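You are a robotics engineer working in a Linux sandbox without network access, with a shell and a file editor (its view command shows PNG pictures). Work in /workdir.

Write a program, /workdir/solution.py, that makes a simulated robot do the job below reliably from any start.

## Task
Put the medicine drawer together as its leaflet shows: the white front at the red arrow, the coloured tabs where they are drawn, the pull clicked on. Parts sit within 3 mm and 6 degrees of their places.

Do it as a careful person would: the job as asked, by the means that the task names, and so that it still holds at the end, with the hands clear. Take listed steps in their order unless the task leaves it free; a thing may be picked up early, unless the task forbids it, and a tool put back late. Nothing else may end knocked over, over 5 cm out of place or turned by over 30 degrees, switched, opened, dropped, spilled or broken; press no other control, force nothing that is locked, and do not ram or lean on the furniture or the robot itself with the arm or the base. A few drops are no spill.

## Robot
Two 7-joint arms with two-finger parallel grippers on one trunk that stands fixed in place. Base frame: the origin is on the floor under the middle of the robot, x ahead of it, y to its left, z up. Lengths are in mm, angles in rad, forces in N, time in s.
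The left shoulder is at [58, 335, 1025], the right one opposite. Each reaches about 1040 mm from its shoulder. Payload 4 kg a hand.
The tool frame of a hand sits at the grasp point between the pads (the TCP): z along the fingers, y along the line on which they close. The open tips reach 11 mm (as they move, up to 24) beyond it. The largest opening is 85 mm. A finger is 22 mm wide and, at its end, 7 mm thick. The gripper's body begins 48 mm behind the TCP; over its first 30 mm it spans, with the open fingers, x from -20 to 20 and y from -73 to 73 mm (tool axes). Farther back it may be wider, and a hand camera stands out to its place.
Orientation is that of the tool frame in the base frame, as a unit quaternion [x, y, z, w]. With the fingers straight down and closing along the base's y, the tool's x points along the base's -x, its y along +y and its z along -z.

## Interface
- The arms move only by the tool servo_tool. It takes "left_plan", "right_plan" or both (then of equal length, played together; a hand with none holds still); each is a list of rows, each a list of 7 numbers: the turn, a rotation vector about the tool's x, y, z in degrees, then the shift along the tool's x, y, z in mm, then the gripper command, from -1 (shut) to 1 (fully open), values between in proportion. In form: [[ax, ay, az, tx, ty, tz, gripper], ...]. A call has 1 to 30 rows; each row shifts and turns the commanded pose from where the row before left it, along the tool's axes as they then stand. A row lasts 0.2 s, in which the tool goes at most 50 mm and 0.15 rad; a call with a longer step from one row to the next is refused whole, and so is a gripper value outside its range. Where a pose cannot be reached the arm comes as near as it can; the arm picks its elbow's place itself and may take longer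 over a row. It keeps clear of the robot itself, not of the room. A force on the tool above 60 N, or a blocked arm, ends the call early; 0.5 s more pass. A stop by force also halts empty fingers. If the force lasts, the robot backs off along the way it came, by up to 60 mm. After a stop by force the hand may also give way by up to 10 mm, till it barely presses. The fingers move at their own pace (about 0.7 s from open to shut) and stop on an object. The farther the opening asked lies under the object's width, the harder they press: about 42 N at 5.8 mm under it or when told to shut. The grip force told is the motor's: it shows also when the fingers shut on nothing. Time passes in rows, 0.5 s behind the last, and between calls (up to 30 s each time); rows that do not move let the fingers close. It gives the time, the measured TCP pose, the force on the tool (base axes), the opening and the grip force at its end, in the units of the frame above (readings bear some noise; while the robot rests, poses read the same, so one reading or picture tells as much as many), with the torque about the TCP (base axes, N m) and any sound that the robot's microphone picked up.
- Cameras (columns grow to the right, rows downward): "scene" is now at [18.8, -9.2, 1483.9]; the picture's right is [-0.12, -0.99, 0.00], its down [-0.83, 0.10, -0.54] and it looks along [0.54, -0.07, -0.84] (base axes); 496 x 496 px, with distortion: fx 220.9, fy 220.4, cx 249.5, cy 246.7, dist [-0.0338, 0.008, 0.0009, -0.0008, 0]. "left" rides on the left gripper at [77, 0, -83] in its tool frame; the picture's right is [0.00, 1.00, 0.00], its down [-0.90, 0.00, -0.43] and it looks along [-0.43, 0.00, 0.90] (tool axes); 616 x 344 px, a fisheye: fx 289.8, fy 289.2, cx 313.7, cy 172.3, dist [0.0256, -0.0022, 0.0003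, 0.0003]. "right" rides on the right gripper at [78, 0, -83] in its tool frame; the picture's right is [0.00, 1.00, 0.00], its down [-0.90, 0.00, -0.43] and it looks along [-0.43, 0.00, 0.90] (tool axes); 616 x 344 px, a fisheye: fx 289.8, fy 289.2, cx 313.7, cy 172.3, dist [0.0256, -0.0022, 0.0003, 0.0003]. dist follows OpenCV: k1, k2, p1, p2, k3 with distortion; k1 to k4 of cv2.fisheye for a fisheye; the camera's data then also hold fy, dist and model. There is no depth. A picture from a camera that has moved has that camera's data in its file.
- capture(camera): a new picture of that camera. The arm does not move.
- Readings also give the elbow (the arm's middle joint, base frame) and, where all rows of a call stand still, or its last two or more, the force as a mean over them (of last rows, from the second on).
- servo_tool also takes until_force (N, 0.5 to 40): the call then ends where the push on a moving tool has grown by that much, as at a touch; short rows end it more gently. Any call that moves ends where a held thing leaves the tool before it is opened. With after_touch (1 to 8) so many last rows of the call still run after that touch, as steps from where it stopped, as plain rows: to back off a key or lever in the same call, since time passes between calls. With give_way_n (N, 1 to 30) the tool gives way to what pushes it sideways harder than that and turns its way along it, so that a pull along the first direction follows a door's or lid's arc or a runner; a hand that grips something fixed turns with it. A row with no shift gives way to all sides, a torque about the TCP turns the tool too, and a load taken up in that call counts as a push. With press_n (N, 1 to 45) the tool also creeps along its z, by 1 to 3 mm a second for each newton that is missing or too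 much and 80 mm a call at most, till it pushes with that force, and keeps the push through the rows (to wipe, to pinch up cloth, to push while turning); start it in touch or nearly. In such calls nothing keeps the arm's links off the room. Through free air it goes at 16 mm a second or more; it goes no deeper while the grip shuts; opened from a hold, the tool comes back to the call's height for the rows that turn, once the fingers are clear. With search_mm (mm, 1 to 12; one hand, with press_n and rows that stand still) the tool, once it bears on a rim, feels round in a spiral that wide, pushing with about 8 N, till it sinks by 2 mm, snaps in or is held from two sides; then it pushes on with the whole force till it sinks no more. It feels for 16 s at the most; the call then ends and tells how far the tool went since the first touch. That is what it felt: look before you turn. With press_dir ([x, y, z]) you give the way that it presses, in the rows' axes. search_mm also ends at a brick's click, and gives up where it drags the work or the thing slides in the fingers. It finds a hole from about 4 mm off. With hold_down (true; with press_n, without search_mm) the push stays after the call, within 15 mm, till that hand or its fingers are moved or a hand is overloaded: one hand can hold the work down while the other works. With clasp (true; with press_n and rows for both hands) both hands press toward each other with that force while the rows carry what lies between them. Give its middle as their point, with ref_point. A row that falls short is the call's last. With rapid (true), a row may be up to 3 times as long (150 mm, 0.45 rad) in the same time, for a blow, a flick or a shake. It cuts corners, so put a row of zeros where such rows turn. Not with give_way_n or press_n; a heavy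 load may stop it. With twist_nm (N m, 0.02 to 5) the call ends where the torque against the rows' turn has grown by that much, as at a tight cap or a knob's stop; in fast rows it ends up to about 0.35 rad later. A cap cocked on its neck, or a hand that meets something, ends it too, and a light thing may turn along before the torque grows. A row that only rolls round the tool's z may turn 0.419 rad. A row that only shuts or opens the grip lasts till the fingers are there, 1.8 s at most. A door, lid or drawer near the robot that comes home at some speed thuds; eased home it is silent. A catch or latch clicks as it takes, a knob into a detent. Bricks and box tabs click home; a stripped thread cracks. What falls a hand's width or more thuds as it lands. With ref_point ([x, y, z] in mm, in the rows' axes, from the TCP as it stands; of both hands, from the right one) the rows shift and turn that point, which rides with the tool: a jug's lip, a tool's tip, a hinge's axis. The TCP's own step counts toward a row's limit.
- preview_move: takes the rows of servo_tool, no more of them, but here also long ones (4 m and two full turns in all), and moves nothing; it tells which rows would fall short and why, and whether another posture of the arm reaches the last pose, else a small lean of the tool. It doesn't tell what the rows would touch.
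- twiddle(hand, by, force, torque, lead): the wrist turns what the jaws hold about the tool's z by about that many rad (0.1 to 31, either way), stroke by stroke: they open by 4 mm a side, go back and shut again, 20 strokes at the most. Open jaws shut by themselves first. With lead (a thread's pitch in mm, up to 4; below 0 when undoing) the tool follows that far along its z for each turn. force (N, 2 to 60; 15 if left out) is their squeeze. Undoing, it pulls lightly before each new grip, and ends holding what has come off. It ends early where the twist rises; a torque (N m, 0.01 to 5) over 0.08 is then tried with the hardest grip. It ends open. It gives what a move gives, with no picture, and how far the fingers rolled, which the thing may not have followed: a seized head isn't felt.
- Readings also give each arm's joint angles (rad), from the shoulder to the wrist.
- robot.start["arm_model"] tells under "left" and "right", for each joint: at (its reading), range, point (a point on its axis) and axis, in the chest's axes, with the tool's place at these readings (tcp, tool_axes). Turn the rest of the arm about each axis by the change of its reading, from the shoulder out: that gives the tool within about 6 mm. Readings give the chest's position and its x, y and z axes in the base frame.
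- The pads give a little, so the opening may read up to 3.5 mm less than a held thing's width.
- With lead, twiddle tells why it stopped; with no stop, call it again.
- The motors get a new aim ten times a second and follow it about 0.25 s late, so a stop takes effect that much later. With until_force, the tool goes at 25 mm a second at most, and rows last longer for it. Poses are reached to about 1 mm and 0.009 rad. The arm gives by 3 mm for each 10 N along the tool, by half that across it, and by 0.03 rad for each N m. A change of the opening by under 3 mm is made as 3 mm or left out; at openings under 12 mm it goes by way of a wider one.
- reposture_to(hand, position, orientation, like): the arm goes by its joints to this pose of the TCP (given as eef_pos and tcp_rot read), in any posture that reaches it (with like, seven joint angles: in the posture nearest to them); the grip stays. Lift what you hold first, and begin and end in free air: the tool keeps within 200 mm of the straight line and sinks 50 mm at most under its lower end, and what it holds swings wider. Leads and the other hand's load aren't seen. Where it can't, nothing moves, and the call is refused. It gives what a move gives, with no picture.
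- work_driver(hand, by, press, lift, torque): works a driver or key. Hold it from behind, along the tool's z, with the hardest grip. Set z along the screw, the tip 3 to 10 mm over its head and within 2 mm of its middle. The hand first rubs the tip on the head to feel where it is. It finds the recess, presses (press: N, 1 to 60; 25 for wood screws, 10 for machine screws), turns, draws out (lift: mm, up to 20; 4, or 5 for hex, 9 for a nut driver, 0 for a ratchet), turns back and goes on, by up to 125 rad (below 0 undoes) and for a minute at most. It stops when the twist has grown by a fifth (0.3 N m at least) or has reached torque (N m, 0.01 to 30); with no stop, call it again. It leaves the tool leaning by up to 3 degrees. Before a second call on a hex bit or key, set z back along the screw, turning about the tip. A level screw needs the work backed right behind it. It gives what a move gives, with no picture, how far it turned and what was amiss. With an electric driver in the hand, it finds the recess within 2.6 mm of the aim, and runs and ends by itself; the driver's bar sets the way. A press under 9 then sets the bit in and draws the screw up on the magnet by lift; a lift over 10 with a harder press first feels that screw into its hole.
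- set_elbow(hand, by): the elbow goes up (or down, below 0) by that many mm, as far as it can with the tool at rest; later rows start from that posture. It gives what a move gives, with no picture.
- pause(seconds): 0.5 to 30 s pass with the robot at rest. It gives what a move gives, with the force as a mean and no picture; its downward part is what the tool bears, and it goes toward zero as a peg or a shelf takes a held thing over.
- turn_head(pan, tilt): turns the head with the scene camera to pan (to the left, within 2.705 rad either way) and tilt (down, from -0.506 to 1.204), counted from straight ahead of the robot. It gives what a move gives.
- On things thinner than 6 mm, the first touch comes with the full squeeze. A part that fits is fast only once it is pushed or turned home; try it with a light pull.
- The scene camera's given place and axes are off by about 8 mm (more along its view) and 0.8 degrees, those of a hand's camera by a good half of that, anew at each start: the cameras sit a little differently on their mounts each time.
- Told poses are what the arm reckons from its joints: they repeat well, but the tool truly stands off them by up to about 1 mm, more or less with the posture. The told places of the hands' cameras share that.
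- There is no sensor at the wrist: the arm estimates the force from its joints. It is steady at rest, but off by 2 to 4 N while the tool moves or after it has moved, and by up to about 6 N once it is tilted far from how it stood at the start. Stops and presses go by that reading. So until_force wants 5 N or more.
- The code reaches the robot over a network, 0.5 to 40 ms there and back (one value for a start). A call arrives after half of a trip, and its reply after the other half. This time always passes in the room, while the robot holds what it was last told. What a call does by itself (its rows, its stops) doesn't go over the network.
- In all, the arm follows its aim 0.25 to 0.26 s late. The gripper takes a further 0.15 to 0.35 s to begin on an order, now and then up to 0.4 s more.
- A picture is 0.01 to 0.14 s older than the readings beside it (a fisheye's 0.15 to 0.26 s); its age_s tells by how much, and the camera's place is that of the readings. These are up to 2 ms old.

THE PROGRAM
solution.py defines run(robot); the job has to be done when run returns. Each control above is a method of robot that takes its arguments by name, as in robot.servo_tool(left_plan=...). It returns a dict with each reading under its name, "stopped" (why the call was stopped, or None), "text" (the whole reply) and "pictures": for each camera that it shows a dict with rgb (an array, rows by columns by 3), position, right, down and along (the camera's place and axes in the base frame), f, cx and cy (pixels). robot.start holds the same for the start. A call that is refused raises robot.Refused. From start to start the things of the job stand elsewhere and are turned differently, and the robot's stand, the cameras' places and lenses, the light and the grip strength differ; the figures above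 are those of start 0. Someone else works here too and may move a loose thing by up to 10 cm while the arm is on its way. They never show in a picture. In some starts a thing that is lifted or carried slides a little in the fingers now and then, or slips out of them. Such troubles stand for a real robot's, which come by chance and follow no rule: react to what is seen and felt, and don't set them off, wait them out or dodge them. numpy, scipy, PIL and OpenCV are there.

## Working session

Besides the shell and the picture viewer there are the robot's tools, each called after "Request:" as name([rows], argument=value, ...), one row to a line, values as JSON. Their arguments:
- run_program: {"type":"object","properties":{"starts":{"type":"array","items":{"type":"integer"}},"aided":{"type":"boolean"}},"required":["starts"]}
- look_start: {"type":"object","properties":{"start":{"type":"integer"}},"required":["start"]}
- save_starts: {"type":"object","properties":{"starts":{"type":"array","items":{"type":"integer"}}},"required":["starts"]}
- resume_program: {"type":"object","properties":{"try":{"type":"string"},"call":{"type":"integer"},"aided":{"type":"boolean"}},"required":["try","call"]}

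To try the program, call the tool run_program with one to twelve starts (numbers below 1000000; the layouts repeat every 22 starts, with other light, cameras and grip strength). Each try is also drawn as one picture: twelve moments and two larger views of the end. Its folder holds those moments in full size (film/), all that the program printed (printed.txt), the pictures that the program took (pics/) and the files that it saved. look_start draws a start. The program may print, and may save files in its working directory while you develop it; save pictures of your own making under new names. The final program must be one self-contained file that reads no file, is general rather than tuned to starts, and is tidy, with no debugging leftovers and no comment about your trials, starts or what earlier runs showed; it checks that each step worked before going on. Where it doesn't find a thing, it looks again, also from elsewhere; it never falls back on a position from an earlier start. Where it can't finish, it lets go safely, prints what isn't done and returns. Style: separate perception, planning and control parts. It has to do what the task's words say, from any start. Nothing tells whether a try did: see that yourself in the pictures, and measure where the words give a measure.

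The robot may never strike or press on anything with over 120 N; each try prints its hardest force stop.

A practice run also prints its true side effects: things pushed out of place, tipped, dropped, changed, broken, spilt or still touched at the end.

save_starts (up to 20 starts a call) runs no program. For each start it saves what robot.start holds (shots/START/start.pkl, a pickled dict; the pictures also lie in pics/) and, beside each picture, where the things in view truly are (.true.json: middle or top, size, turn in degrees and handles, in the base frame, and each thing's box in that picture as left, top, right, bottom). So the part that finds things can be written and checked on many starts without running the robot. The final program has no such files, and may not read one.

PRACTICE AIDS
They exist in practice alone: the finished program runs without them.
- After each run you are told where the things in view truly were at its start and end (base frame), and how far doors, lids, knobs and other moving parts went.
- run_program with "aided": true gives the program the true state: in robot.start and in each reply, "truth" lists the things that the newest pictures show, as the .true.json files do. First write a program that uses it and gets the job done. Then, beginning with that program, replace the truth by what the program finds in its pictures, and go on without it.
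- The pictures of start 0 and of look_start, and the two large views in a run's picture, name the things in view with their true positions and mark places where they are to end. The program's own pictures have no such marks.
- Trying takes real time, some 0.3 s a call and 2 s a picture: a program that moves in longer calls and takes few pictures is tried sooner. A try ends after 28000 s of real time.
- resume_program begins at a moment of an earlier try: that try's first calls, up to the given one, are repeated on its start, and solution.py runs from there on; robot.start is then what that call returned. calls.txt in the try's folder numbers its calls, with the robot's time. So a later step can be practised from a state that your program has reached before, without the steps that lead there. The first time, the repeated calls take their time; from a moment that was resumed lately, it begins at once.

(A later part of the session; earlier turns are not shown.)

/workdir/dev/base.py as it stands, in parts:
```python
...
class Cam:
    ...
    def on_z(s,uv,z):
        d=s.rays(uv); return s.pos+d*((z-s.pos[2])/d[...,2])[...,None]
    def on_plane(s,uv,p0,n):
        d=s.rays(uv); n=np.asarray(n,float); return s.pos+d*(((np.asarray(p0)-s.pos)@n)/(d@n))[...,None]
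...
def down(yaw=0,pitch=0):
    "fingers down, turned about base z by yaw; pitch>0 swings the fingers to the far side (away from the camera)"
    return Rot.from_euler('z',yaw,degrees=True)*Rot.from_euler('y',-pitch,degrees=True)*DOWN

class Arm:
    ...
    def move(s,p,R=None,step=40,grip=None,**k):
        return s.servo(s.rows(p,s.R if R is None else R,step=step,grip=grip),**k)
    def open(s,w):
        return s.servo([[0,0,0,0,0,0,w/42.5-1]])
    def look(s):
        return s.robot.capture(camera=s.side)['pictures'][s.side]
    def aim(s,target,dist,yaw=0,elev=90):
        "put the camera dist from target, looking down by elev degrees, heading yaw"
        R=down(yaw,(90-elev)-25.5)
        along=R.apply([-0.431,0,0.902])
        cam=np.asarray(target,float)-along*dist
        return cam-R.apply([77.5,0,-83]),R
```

View /workdir/pics/a.png

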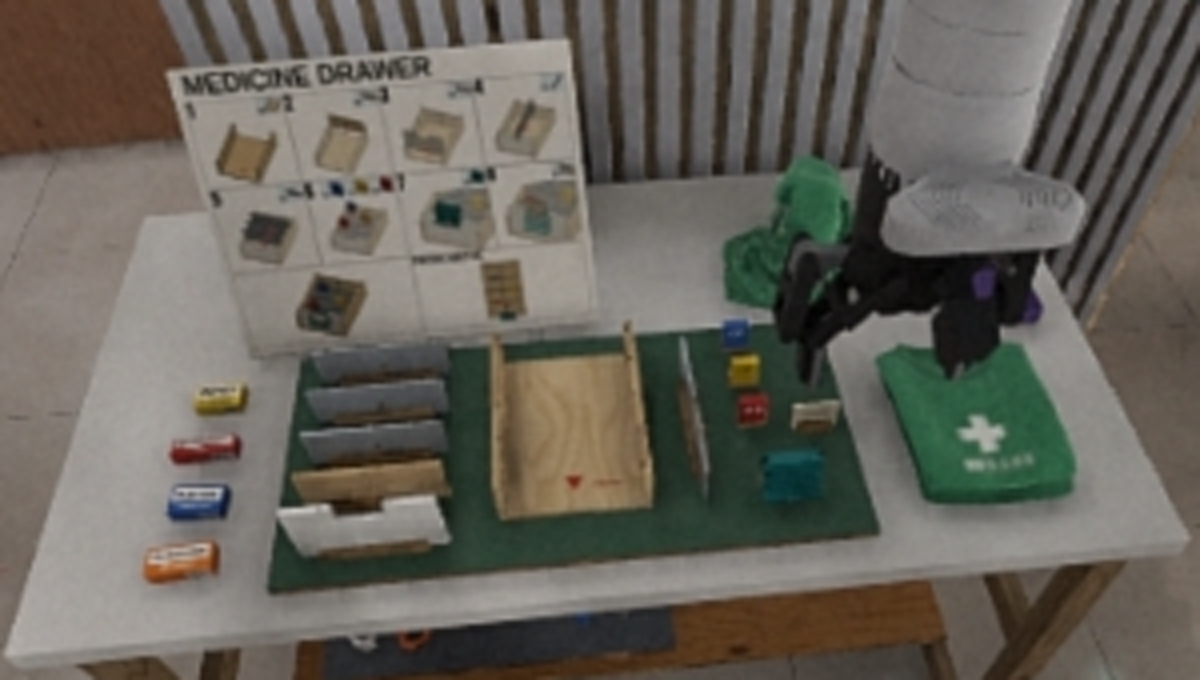

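```bash
cd /workdir; python3 -c "
import sys; sys.path.insert(0,'dev')
from base import *
d=pickle.load(open('shots/0/start.pkl','rb'))
c=Cam(d['pictures']['scene'])
print(c.on_z([[142.5,188.7],[229.5,180.5]],740))
for x in [900,950,1000,1050,1100]: print(c.on_plane([[122,117],[221,110]],[x,0,0],[1,0,0]))
"
cat > dev/explore1.py <<'EOF'
def run(robot):
    L=Arm(robot,'left'); out={}
    def shot(name,t,d,yaw=0,elev=90):
        p,R=L.aim(t,d,yaw,elev)
        r=L.move(p,R)
        print(name,np.round(p),L.p,r['stopped'])
        out[name]=L.look()
    L.move([500,250,1080],down())
    shot('leaf',[970,190,880],330,0,25)
    for i,(y,z,x) in enumerate([(300,960,985),(200,960,985),(100,960,985),(100,890,965),(200,890,965),(300,890,965)]):
        shot('leaf%d'%i,[x,y,z],190,0,20)
    shot('leafb0',[945,270,810],200,0,35)
    shot('leafb1',[945,110,810],200,0,35)
    pickle.dump(out,open('out.pkl','wb'))
EOF
cat dev/base.py dev/explore1.py > solution.py
```

```text
[[892.5996519  407.67014997 740.        ]
 [896.22925669 -17.83022896 740.        ]]
[[ 900.          351.57116163 1074.73104049]
 [ 900.          -11.22503833 1074.50679781]]
[[ 950.          372.04160884 1051.51446313]
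 [ 950.          -11.33994064 1051.27749673]]
[[1000.          392.51205605 1028.29788576]
 [1000.          -11.45484295 1028.04819566]]
[[1050.          412.98250326 1005.08130839]
 [1050.          -11.56974526 1004.81889458]]
[[1100.          433.45295046  981.86473103]
 [1100.          -11.68464757  981.5895935 ]]
```

```bash
cd /workdir; cat > dev/explore1.py <<'EOF'
def run(robot):
    L=Arm(robot,'left'); out={}
    def shot(name,t,d,yaw=0,elev=90):
        p,R=L.aim(t,d,yaw,elev)
        r=L.move(p,R)
        print(name,np.round(p),L.p,r['stopped'])
        out[name]=L.look()
    def lf(v,y): return [894+156*v,y,740+265*v]
    L.move([500,250,1080],down())
    shot('leaf',lf(.5,195),330,0,30)
    for i,(v,y) in enumerate([(.72,330),(.72,240),(.72,140),(.72,50),(.45,50),(.45,140),(.45,240),(.45,340)]):
        shot('leaf%d'%i,lf(v,y),150,0,30)
    shot('leafb0',lf(.17,300),170,0,45)
    shot('leafb1',lf(.17,90),170,0,45)
    pickle.dump(out,open('out.pkl','wb'))
EOF
cat dev/base.py dev/explore1.py > solution.py
```

```text
(no output)
```

Request:
run_program(starts=[0])

```text
start 0: the program ran to its end; ended at 20 s after 23 calls; force stops 0; side effects: none; picture: runs/003_start0/film.png
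truly, at the start (base frame, mm): drawer front middle [560.0, 225.0, 786.0], turned -90.0 degrees; drawer back middle [620.0, 225.0, 776.0], turned 90.0 degrees; long divider middle [680.0, -115.0, 774.0], turned 0.0 degrees; short divider middle [680.0, 225.0, 774.0], turned -90.0 degrees; red index tab middle [680.0, -180.0, 775.0], turned -90.0 degrees; short divider middle [800.0, 225.0, 774.0], turned -90.0 degrees; yellow index tab middle [740.0, -180.0, 775.0], turned -90.0 degrees; short divider middle [740.0, 225.0, 774.0], turned -90.0 degrees; blue index tab middle [800.0, -180.0, 775.0], turned -90.0 degrees; name plate middle [670.0, -248.0, 769.0], turned -90.0 degrees; teal pull middle [580.0, -205.0, 779.0], turned -90.0 degrees; plaster pack middle [565.0, 420.0, 748.0], turned -87.0 degrees; gauze pack middle [640.0, 415.0, 748.0], turned -94.0 degrees; ointment pack middle [715.0, 420.0, 748.0], turned -88.0 degrees
truly, at the end (base frame, mm): drawer front middle [560.0, 225.0, 786.0], turned -90.0 degrees; drawer back middle [620.0, 225.0, 776.0], turned 90.0 degrees; long divider middle [680.0, -115.0, 774.0], turned 0.0 degrees; short divider middle [680.0, 225.0, 774.0], turned -90.0 degrees; red index tab middle [680.0, -180.0, 775.0], turned -90.0 degrees; short divider middle [800.0, 225.0, 774.0], turned -90.0 degrees; yellow index tab middle [740.0, -180.0, 775.0], turned -90.0 degrees; short divider middle [740.0, 225.0, 774.0], turned -90.0 degrees; blue index tab middle [800.0, -180.0, 775.0], turned -90.0 degrees; name plate middle [670.0, -248.0, 769.0], turned -90.0 degrees; teal pull middle [580.0, -205.0, 779.0], turned -90.0 degrees; medicine drawer leaflet middle [968.0, 191.0, 873.0], turned -89.0 degrees; wipe pack middle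 [790.0, 415.0, 748.0], turned -92.0 degrees; ointment pack middle [715.0, 420.0, 748.0], turned -88.0 degrees; gauze pack middle [640.0, 415.0, 748.0], turned -94.0 degrees; medicine drawer carcass middle [690.0, 20.0, 778.0], turned -90.0 degrees
leaf [ 797.  195. 1013.] [ 797.   193.4 1014. ] None
leaf0 [987. 330. 981.] [927.9 287.4 990. ] None
leaf1 [987. 240. 981.] [929.7 285.3 990.1] None
leaf2 [987. 140. 981.] [931.1 276.7 988.9] None
leaf3 [987.  50. 981.] [932.  268.1 987.5] None
leaf4 [945.  50. 910.] [931.2 249.6 981.1] None
leaf5 [945. 140. 910.] [931.3 237.2 972.7] None
leaf6 [945. 240. 910.] [944.  240.5 910.2] None
leaf7 [945. 340. 910.] [946.4 339.5 908.7] None
leafb0 [901. 300. 853.] [925.3 322.4 883.9] None
leafb1 [901.  90. 853.] [919.5 293.6 879.7] None
```

```bash
cd /workdir; ls runs/003_start0 runs/003_start0/pics; cat runs/003_start0/calls.txt | cut -c1-250 | head -12; cat > dev/mont.py <<'EOF'
import sys,cv2,numpy as np
# usage: mont.py out cols scale files...
out,cols,sc=sys.argv[1],int(sys.argv[2]),float(sys.argv[3])
ims=[]
for f in sys.argv[4:]:
    im=cv2.imread(f)
    if 'left' in f.split('/')[-1] or 'right' in f.split('/')[-1]: im=im[::-1,::-1].copy()
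    im=cv2.resize(im,None,fx=sc,fy=sc,interpolation=cv2.INTER_CUBIC)
    cv2.putText(im,f.split('/')[-1],(4,14),0,0.5,(0,255,255),1)
    ims.append(im)
h=max(i.shape[0] for i in ims); w=max(i.shape[1] for i in ims)
ims=[cv2.copyMakeBorder(i,0,h-i.shape[0],0,w-i.shape[1],0) for i in ims]
while len(ims)%cols: ims.append(np.zeros_like(ims[0]))
cv2.imwrite(out,np.vstack([np.hstack(ims[i:i+cols]) for i in range(0,len(ims),cols)]))
EOF
python3 dev/mont.py pics/a.png 3 1 runs/003_start0/pics/*left.png
```

```text
runs/003_start0:
calls.txt
film
film.png
out.pkl
pics
printed.txt
solution.py

runs/003_start0/pics:
000_left.json
000_left.png
000_right.json
000_right.png
000_scene.json
000_scene.png
004_left.json
004_left.png
006_left.json
006_left.png
008_left.json
008_left.png
011_left.json
011_left.png
013_left.json
013_left.png
015_left.json
015_left.png
017_left.json
017_left.png
019_left.json
019_left.png
022_left.json
022_left.png
024_left.json
024_left.png
026_left.json
026_left.png
1 3.4 s servo_tool
2 6.2 s servo_tool
3 6.2 s capture
4 9.3 s servo_tool
5 9.3 s capture
6 10.5 s servo_tool
7 10.6 s capture
8 12.4 s servo_tool
9 12.5 s capture
10 13.3 s servo_tool
11 13.4 s capture
12 14.3 s servo_tool
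```

View /workdir/pics/a.png

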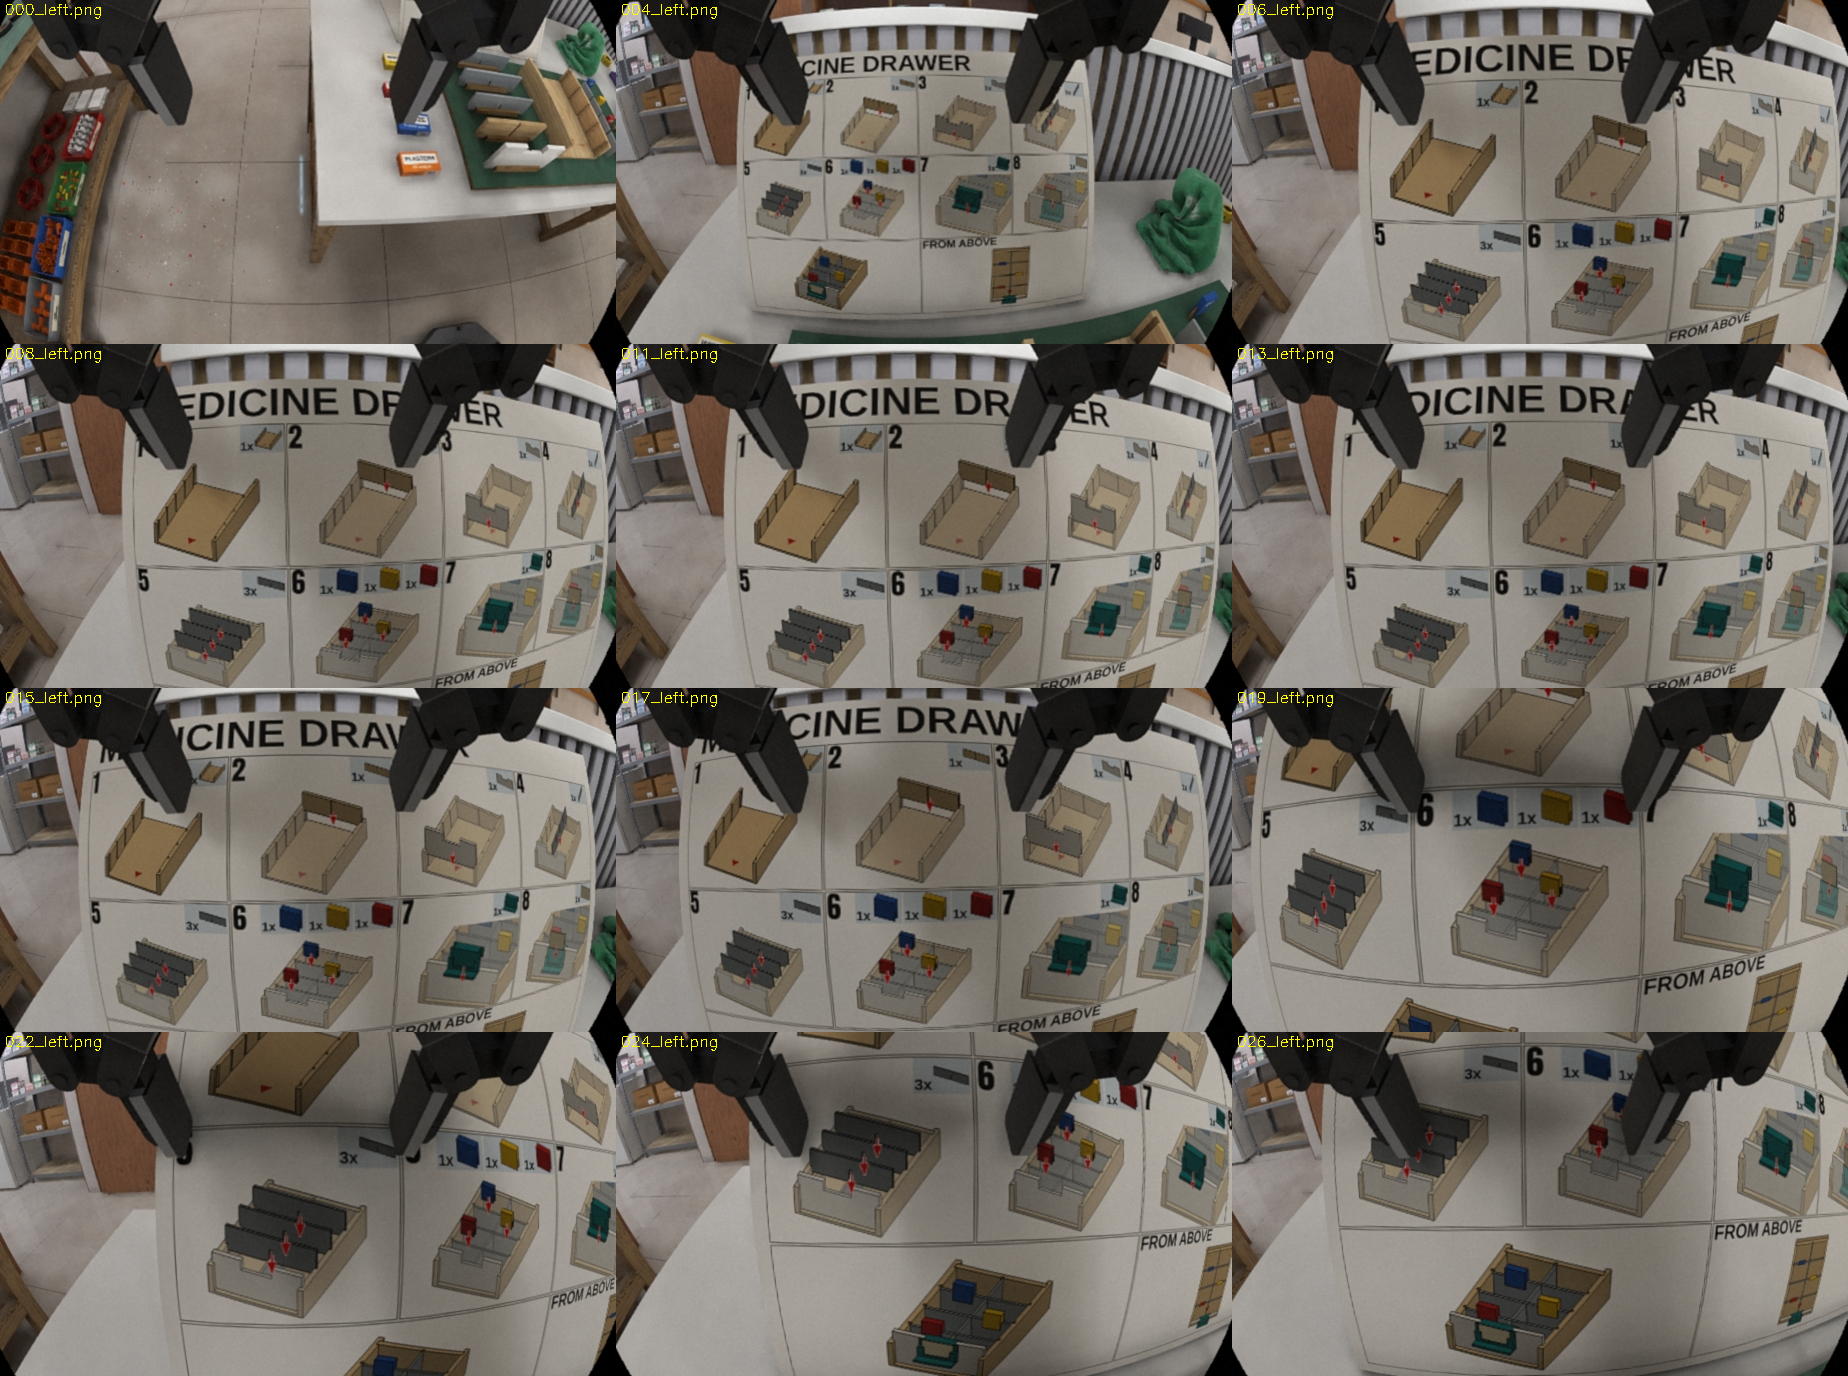

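```bash
cd /workdir; cat > dev/explore2.py <<'EOF'
def run(robot):
    L=Arm(robot,'left'); Rr=Arm(robot,'right'); out={}
    print(robot.start.get('truth'))
    def shot(A,name,t,d,yaw=0,elev=90):
        p,R=A.aim(t,d,yaw,elev)
        r=A.move(p,R)
        print(name,np.round(p),A.p,r['stopped'])
        out[name]=A.look()
    def lf(v,y): return [894+156*v,y,740+265*v]
    L.move([600,250,1050],down())
    shot(L,'l0',lf(.5,120),230,-15,35)
    shot(L,'l1',lf(.45,60),170,-20,45)
    shot(L,'l2',lf(.17,70),150,-20,60)
    shot(L,'l3',lf(.17,280),150,0,60)
    L.move([700,200,1000],down())
    shot(L,'carc0',[690,20,780],260,0,90)
    shot(L,'carc1',[600,20,780],180,0,60)
    shot(L,'carc2',[790,20,780],180,0,70)
    shot(L,'rack0',[680,225,780],280,0,90)
    shot(L,'rack1',[560,225,780],180,0,45)
    shot(L,'rack2',[620,225,780],200,0,65)
    shot(L,'rack3',[770,225,780],200,0,55)
    L.move([500,400,1050],down())
    Rr.move([600,-200,1050],down())
    shot(Rr,'r0',[680,-180,780],260,0,90)
    shot(Rr,'r1',[580,-205,780],150,0,90)
    shot(Rr,'r2',[580,-205,780],150,0,45)
    shot(Rr,'r3',[580,-205,780],150,70,45)
    shot(Rr,'r4',[700,-200,780],160,70,45)
    shot(Rr,'r5',[680,-115,780],200,70,45)
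    shot(Rr,'r6',[680,-210,780],150,0,45)
    shot(Rr,'r7',[680,-210,780],150,0,90)
    pickle.dump(out,open('out.pkl','wb'))
EOF
cat dev/base.py dev/explore2.py > solution.py
```

```text
(no output)
```

Request:
run_program(starts=[0], aided=true)

```text
start 0: the program ran to its end; ended at 47 s after 42 calls; force stops 0; side effects: none; picture: runs/004_start0/film.png
truly, at the start (base frame, mm): drawer front middle [560.0, 225.0, 786.0], turned -90.0 degrees; drawer back middle [620.0, 225.0, 776.0], turned 90.0 degrees; long divider middle [680.0, -115.0, 774.0], turned 0.0 degrees; short divider middle [680.0, 225.0, 774.0], turned -90.0 degrees; red index tab middle [680.0, -180.0, 775.0], turned -90.0 degrees; short divider middle [800.0, 225.0, 774.0], turned -90.0 degrees; yellow index tab middle [740.0, -180.0, 775.0], turned -90.0 degrees; short divider middle [740.0, 225.0, 774.0], turned -90.0 degrees; blue index tab middle [800.0, -180.0, 775.0], turned -90.0 degrees; name plate middle [670.0, -248.0, 769.0], turned -90.0 degrees; teal pull middle [580.0, -205.0, 779.0], turned -90.0 degrees; plaster pack middle [565.0, 420.0, 748.0], turned -87.0 degrees; gauze pack middle [640.0, 415.0, 748.0], turned -94.0 degrees; ointment pack middle [715.0, 420.0, 748.0], turned -88.0 degrees
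truly, at the end (base frame, mm): drawer front middle [560.0, 225.0, 786.0], turned -90.0 degrees; drawer back middle [620.0, 225.0, 776.0], turned 90.0 degrees; long divider middle [680.0, -115.0, 774.0], turned 0.0 degrees; short divider middle [680.0, 225.0, 774.0], turned -90.0 degrees; red index tab middle [680.0, -180.0, 775.0], turned -90.0 degrees; short divider middle [800.0, 225.0, 774.0], turned -90.0 degrees; yellow index tab middle [740.0, -180.0, 775.0], turned -90.0 degrees; short divider middle [740.0, 225.0, 774.0], turned -90.0 degrees; blue index tab middle [800.0, -180.0, 775.0], turned -90.0 degrees; name plate middle [670.0, -248.0, 769.0], turned -90.0 degrees; teal pull middle [580.0, -205.0, 779.0], turned -90.0 degrees; folded green t-shirt middle [661.0, -425.0, 771.0], turned -89.0 degrees; medicine drawer carcass middle [690.0, 20.0, 778.0], turned -90.0 degrees; folded green t-shirt middle [660.0, -434.0, 750.0], turned -91.0 degrees; drawer parts board middle [680.0, 20.0, 760.0], turned -90.0 degrees; green t-shirt middle [964.0, -289.0, 777.0], its own corners (two of the hem, then the upper outer ends) [[884.0, -289.0, 742.0], [958.0, -278.0, 741.0], [1013.0, -383.0, 741.0], [910.0, -207.0, 741.0]], the middle of its top edge [1048.0, -303.0, 745.0], 19% lying open
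.0]}, {'name': 'short divider', 'centre': [680.0, 225.0, 774.0], 'size': [147.0, 4.0, 46.0], 'yaw': -90.0, 'tilt': 0, 'foot_top_z': [751.0, 797.0]}, {'name': 'red index tab', 'centre': [680.0, -180.0, 775.0], 'size': [30.0, 11.0, 32.0], 'yaw': -90.0, 'tilt': 0, 'foot_top_z': [759.0, 791.0]}, {'name': 'short divider', 'centre': [800.0, 225.0, 774.0], 'size': [147.0, 4.0, 46.0], 'yaw': -90.0, 'tilt': 0, 'foot_top_z': [751.0, 797.0]}, {'name': 'yellow index tab', 'centre': [740.0, -180.0, 775.0], 'size': [30.0, 11.0, 32.0], 'yaw': -90.0, 'tilt': 0, 'foot_top_z': [759.0, 791.0]}, {'name': 'short divider', 'centre': [740.0, 225.0, 774.0], 'size': [147.0, 4.0, 46.0], 'yaw': -90.0, 'tilt': 0, 'foot_top_z': [751.0, 797.0]}, {'name': 'blue index tab', 'centre': [800.0, -180.0, 775.0], 'size': [30.0, 11.0, 32.0], 'yaw': -90.0, 'tilt': 0, 'foot_top_z': [759.0, 791.0]}, {'name': 'name plate', 'centre': [670.0, -248.0, 769.0], 'size': [50.0, 2.0, 36.0], 'yaw': -90.0, 'tilt': 0, 'foot_top_z': [751.0, 787.0]}, {'name': 'teal pull', 'centre': [580.0, -205.0, 779.0], 'size': [62.0, 35.0, 40.0], 'yaw': -90.0, 'tilt': 3, 'foot_top_z': [758.0, 799.0]}, {'name': 'plaster pack', 'centre': [565.0, 420.0, 748.0], 'size': [66.0, 34.0, 17.0], 'yaw': -87.0, 'tilt': 0, 'foot_top_z': [740.0, 757.0]}, {'name': 'gauze pack', 'centre': [640.0, 415.0, 748.0], 'size': [56.0, 36.0, 17.0], 'yaw': -94.0, 'tilt': 0, 'foot_top_z': [740.0, 757.0]}, {'name': 'ointment pack', 'centre': [715.0, 420.0, 748.0], 'size': [70.0, 24.0, 17.0], 'yaw': -88.0, 'tilt': 0, 'foot_top_z': [740.0, 757.0]}]
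l0 [895. 141. 970.] [894.8 142.3 970.3] None
l1 [946.  67. 927.] [894.7 140.8 969.7] None
l2 [929.  67. 838.] [894.9 139.6 967.5] None
l3 [929. 280. 838.] [894.1 147.6 960.6] None
carc0 [724.  20. 932.] [698.9 189.2 996.1] None
carc1 [594.  20. 859.] [594.   20.8 858.5] None
carc2 [798.  20. 859.] [627.6  19.2 858.9] None
rack0 [714. 225. 952.] [638.7  48.3 872. ] None
rack1 [533. 225. 855.] [534.4 224.3 854.4] None
rack2 [612. 225. 877.] [612.5 225.9 877.8] None
rack3 [745. 225. 875.] [745.5 223.8 874. ] None
r0 [ 714. -180.  932.] [ 657.2 -190.2  990. ] None
r1 [ 614. -205.  822.] [ 615.4 -205.1  822.4] None
r2 [ 575. -205.  834.] [ 574.3 -204.4  831.9] None
r3 [ 578. -210.  834.] [ 578.1 -210.3  834.2] None
r4 [ 696. -212.  841.] [ 578.4 -210.7  833.7] None
r5 [ 666. -153.  869.] [ 579.4 -210.9  833.7] None
r6 [ 675. -210.  834.] [ 674.5 -210.4  832.6] None
r7 [ 714. -210.  822.] [ 703.9 -210.3  825.2] None
```

```bash
cd /workdir; ls runs/004_start0/pics/*.png | tr '\n' ' '; cat > dev/show.py <<'EOF'
import sys,cv2,numpy as np,pickle
# show.py pkl cols scale names...
d=pickle.load(open(sys.argv[1],'rb')); cols=int(sys.argv[2]); sc=float(sys.argv[3]); ims=[]
for n in sys.argv[4:]:
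    crop=None
    if ':' in n: n,c=n.split(':'); crop=[int(v) for v in c.split(',')]
    im=d[n]['rgb'][::-1,::-1,::-1].copy()
    if crop: im=im[crop[1]:crop[3],crop[0]:crop[2]]
    im=np.clip((im/255.)**0.75*255,0,255).astype(np.uint8)
    im=cv2.resize(im,None,fx=sc,fy=sc,interpolation=cv2.INTER_CUBIC); cv2.putText(im,n,(4,14),0,0.5,(0,255,255),1); ims.append(im)
h=max(i.shape[0] for i in ims); w=max(i.shape[1] for i in ims)
ims=[cv2.copyMakeBorder(i,0,h-i.shape[0],0,w-i.shape[1],0) for i in ims]
while len(ims)%cols: ims.append(np.zeros_like(ims[0]))
cv2.imwrite('pics/a.png',np.vstack([np.hstack(ims[i:i+cols]) for i in range(0,len(ims),cols)]))
EOF
python3 dev/show.py runs/004_start0/out.pkl 2 1.5 l0 carc1 carc2 rack1 rack2 rack3
```

```text
runs/004_start0/pics/000_left.png runs/004_start0/pics/000_right.png runs/004_start0/pics/000_scene.png runs/004_start0/pics/004_left.png runs/004_start0/pics/006_left.png runs/004_start0/pics/008_left.png runs/004_start0/pics/010_left.png runs/004_start0/pics/014_left.png runs/004_start0/pics/017_left.png runs/004_start0/pics/019_left.png runs/004_start0/pics/021_left.png runs/004_start0/pics/023_left.png runs/004_start0/pics/026_left.png runs/004_start0/pics/028_left.png runs/004_start0/pics/033_right.png runs/004_start0/pics/035_right.png runs/004_start0/pics/038_right.png runs/004_start0/pics/040_right.png runs/004_start0/pics/042_right.png runs/004_start0/pics/044_right.png runs/004_start0/pics/047_right.png runs/004_start0/pics/049_right.png 
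```

View /workdir/pics/a.png

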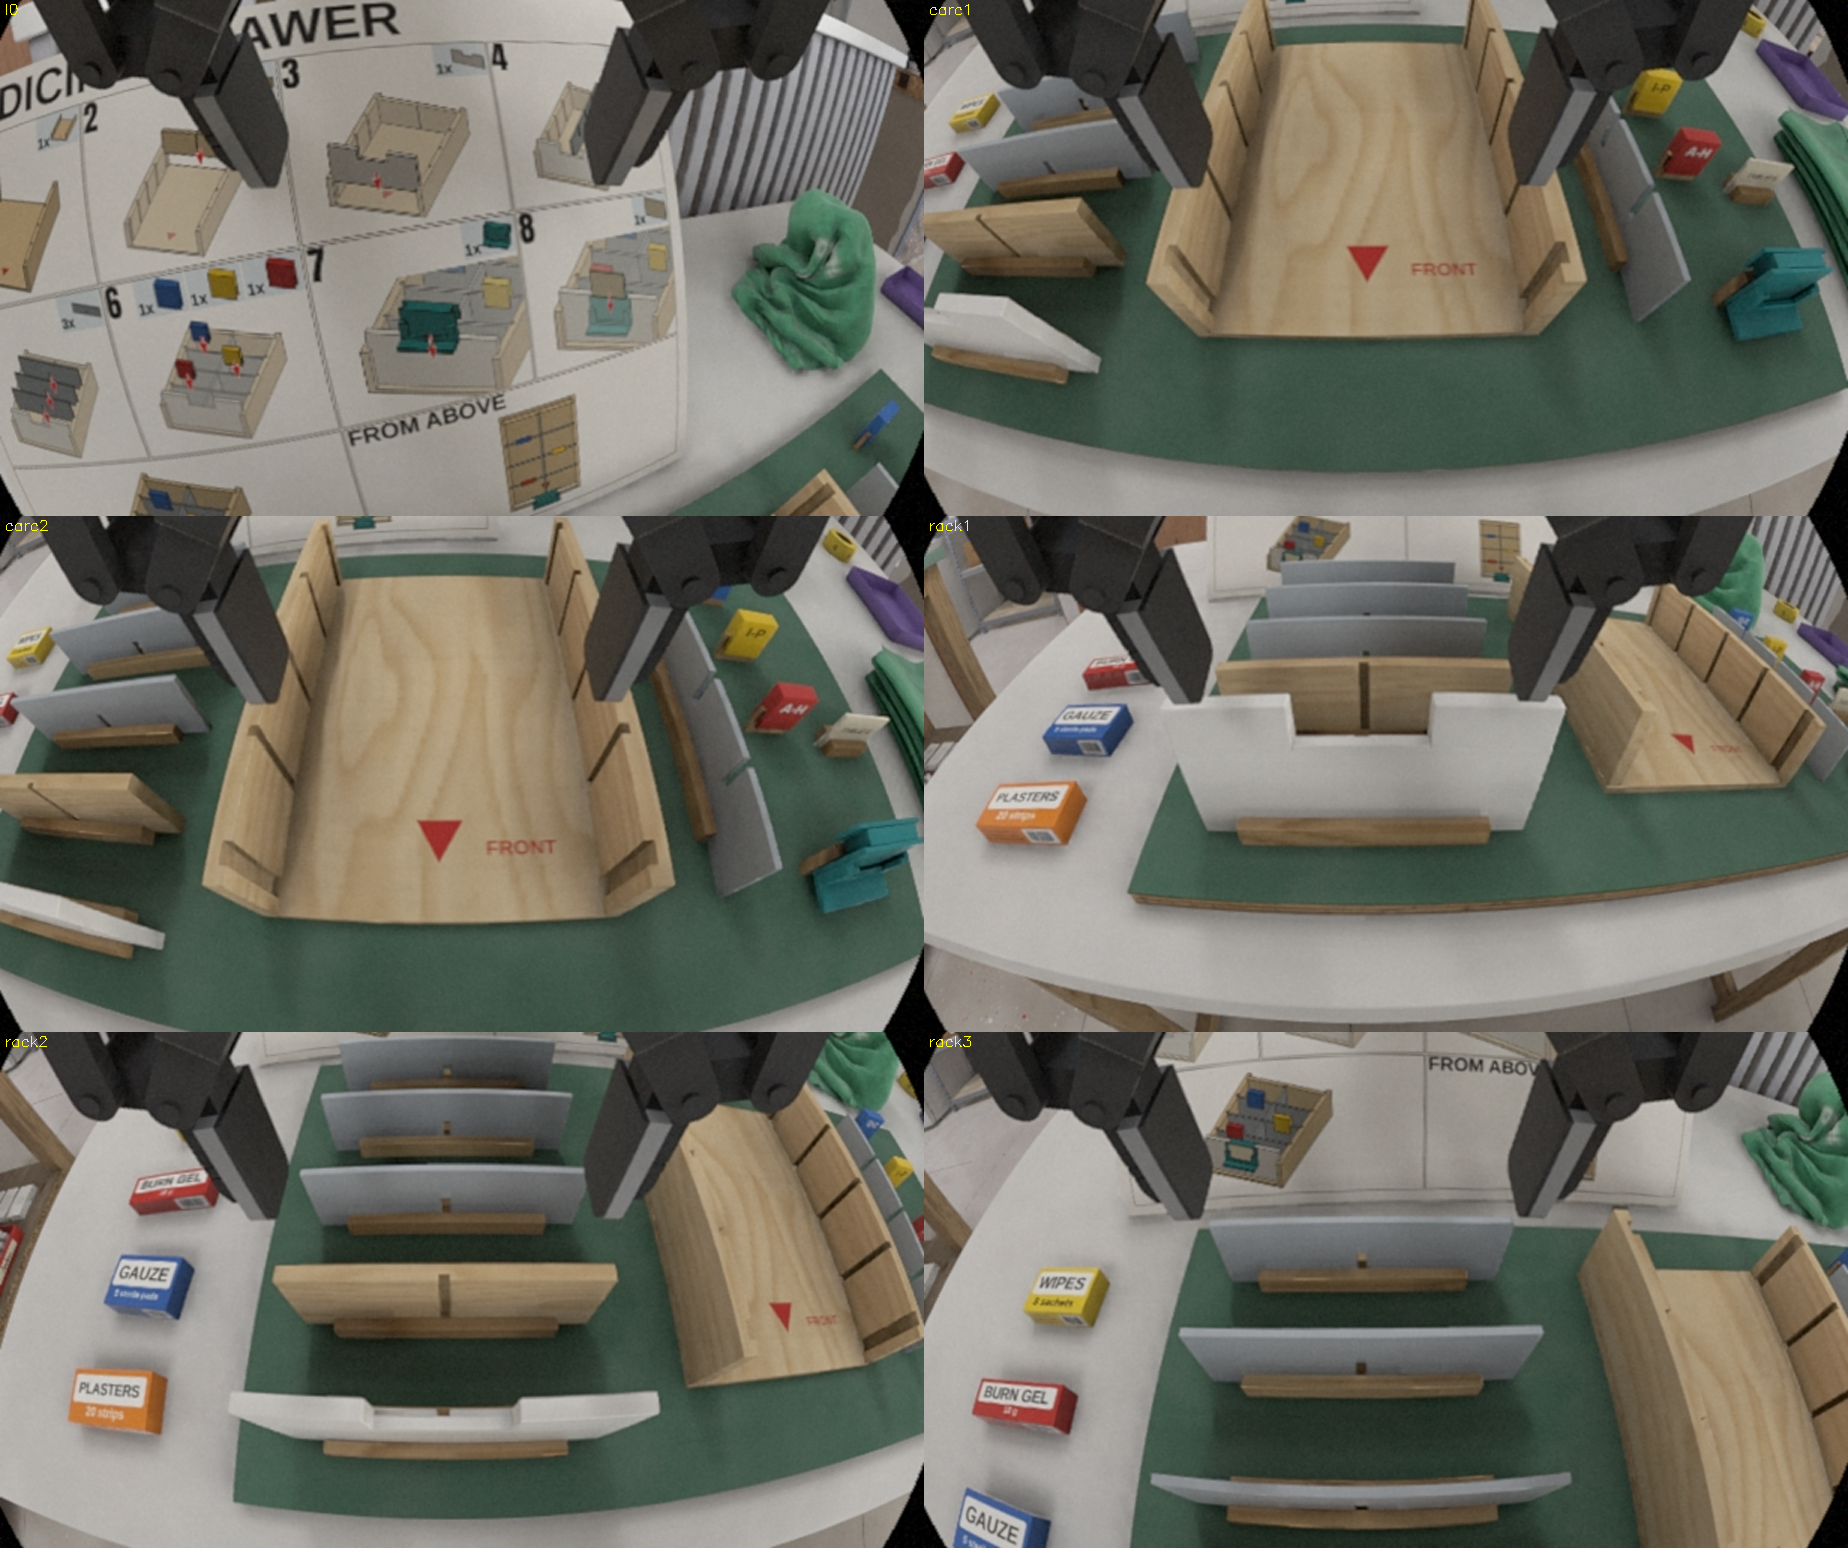

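```bash
cd /workdir; python3 dev/show.py runs/004_start0/out.pkl 2 2.2 r1:110,60,510,344 r2:110,40,510,324 r3:110,40,510,324 r6:110,40,510,324 r7:110,40,510,324 r0:110,40,510,324
```

```text
(no output)
```

View /workdir/pics/a.png

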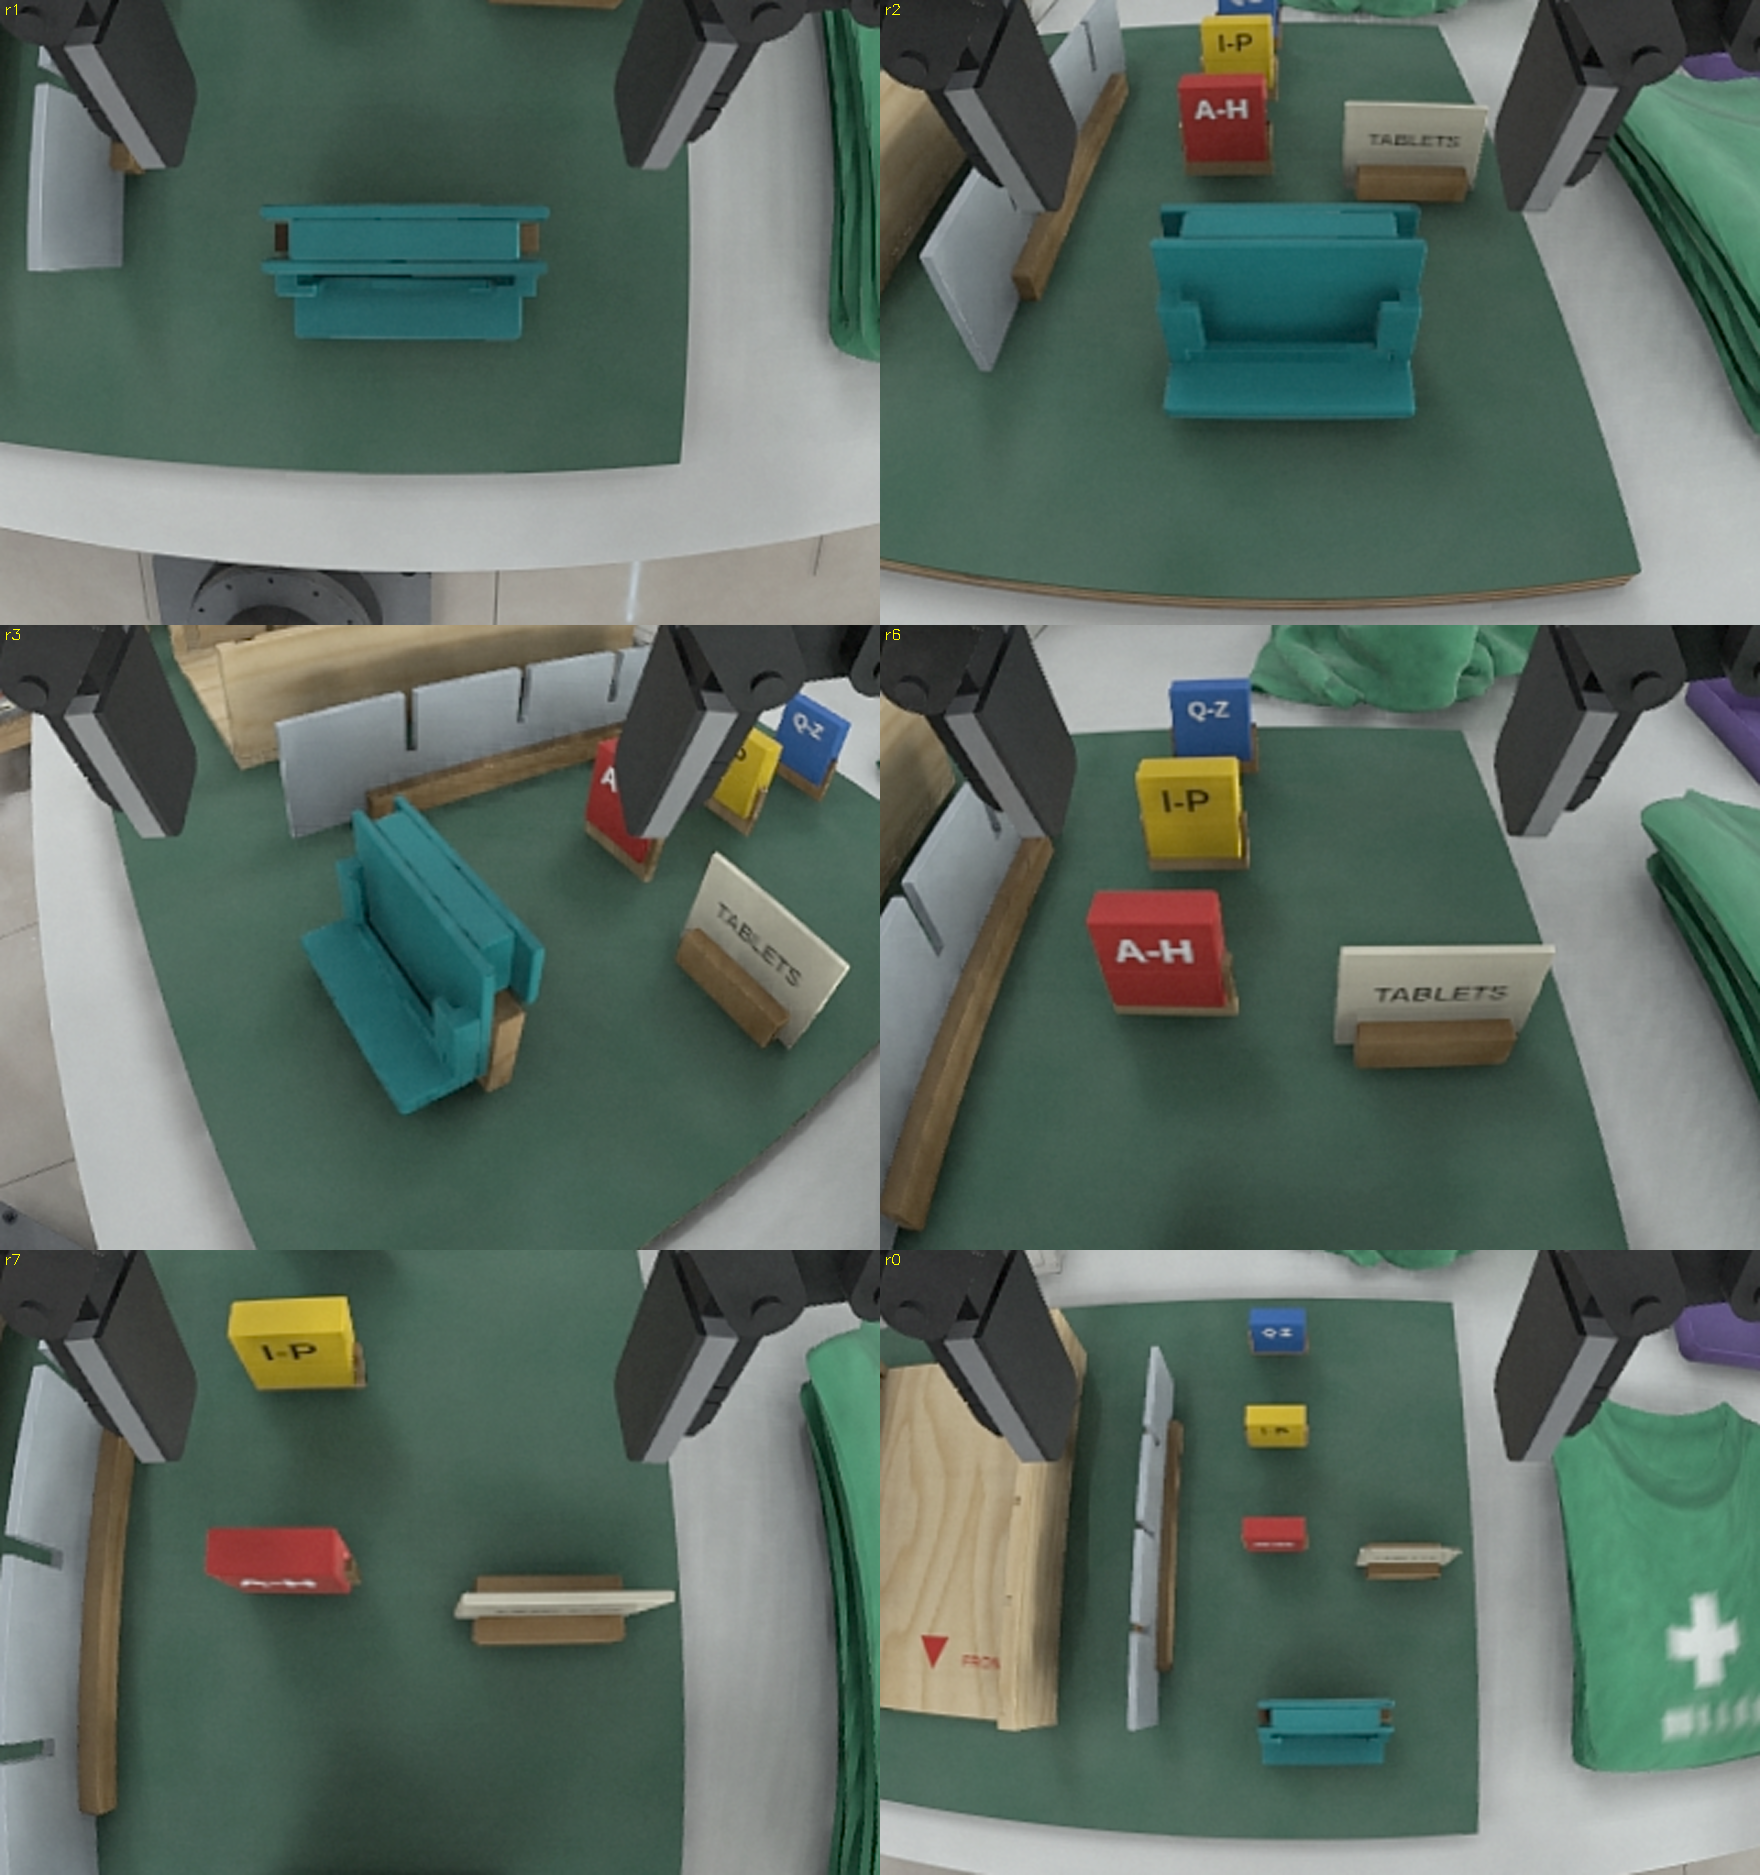

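```bash
cd /workdir; cat > dev/explore3.py <<'EOF'
def tool(closing, approach):
    y=np.array(closing,float); z=np.array(approach,float); z/=np.linalg.norm(z); y-=z*(y@z); y/=np.linalg.norm(y)
    return Rot.from_matrix(np.array([np.cross(y,z),y,z]).T)
def run(robot):
    L=Arm(robot,'left'); Rr=Arm(robot,'right'); out={}
    def rep(A,tag,r):
        w=A.p-A.R.apply([0,0,309.5]); sh=np.array([60,330*(1 if A.side=='left' else -1),1025])
        print(tag,A.p,np.round(A.R.apply([0,0,1]),3),'d',round(np.linalg.norm(w-sh),1),r[A.side+'_joint angles'],r['stopped'],r['clock'])
    for yaw in (90,):
        R=down(yaw)
        r=L.move([600,300,900],R); rep(L,'start',r); print(r['text'])
        for x in [740,760,765,770,775,780,785,790]:
            rows=L.rows([x,300,850],R)
            print(robot.preview_move(left_plan=rows)['text'][:600])
            r=L.move([x,300,850],R); rep(L,x,r)
        print(r['text'])
EOF
cat dev/base.py dev/explore3.py > solution.py
```

```text
(no output)
```

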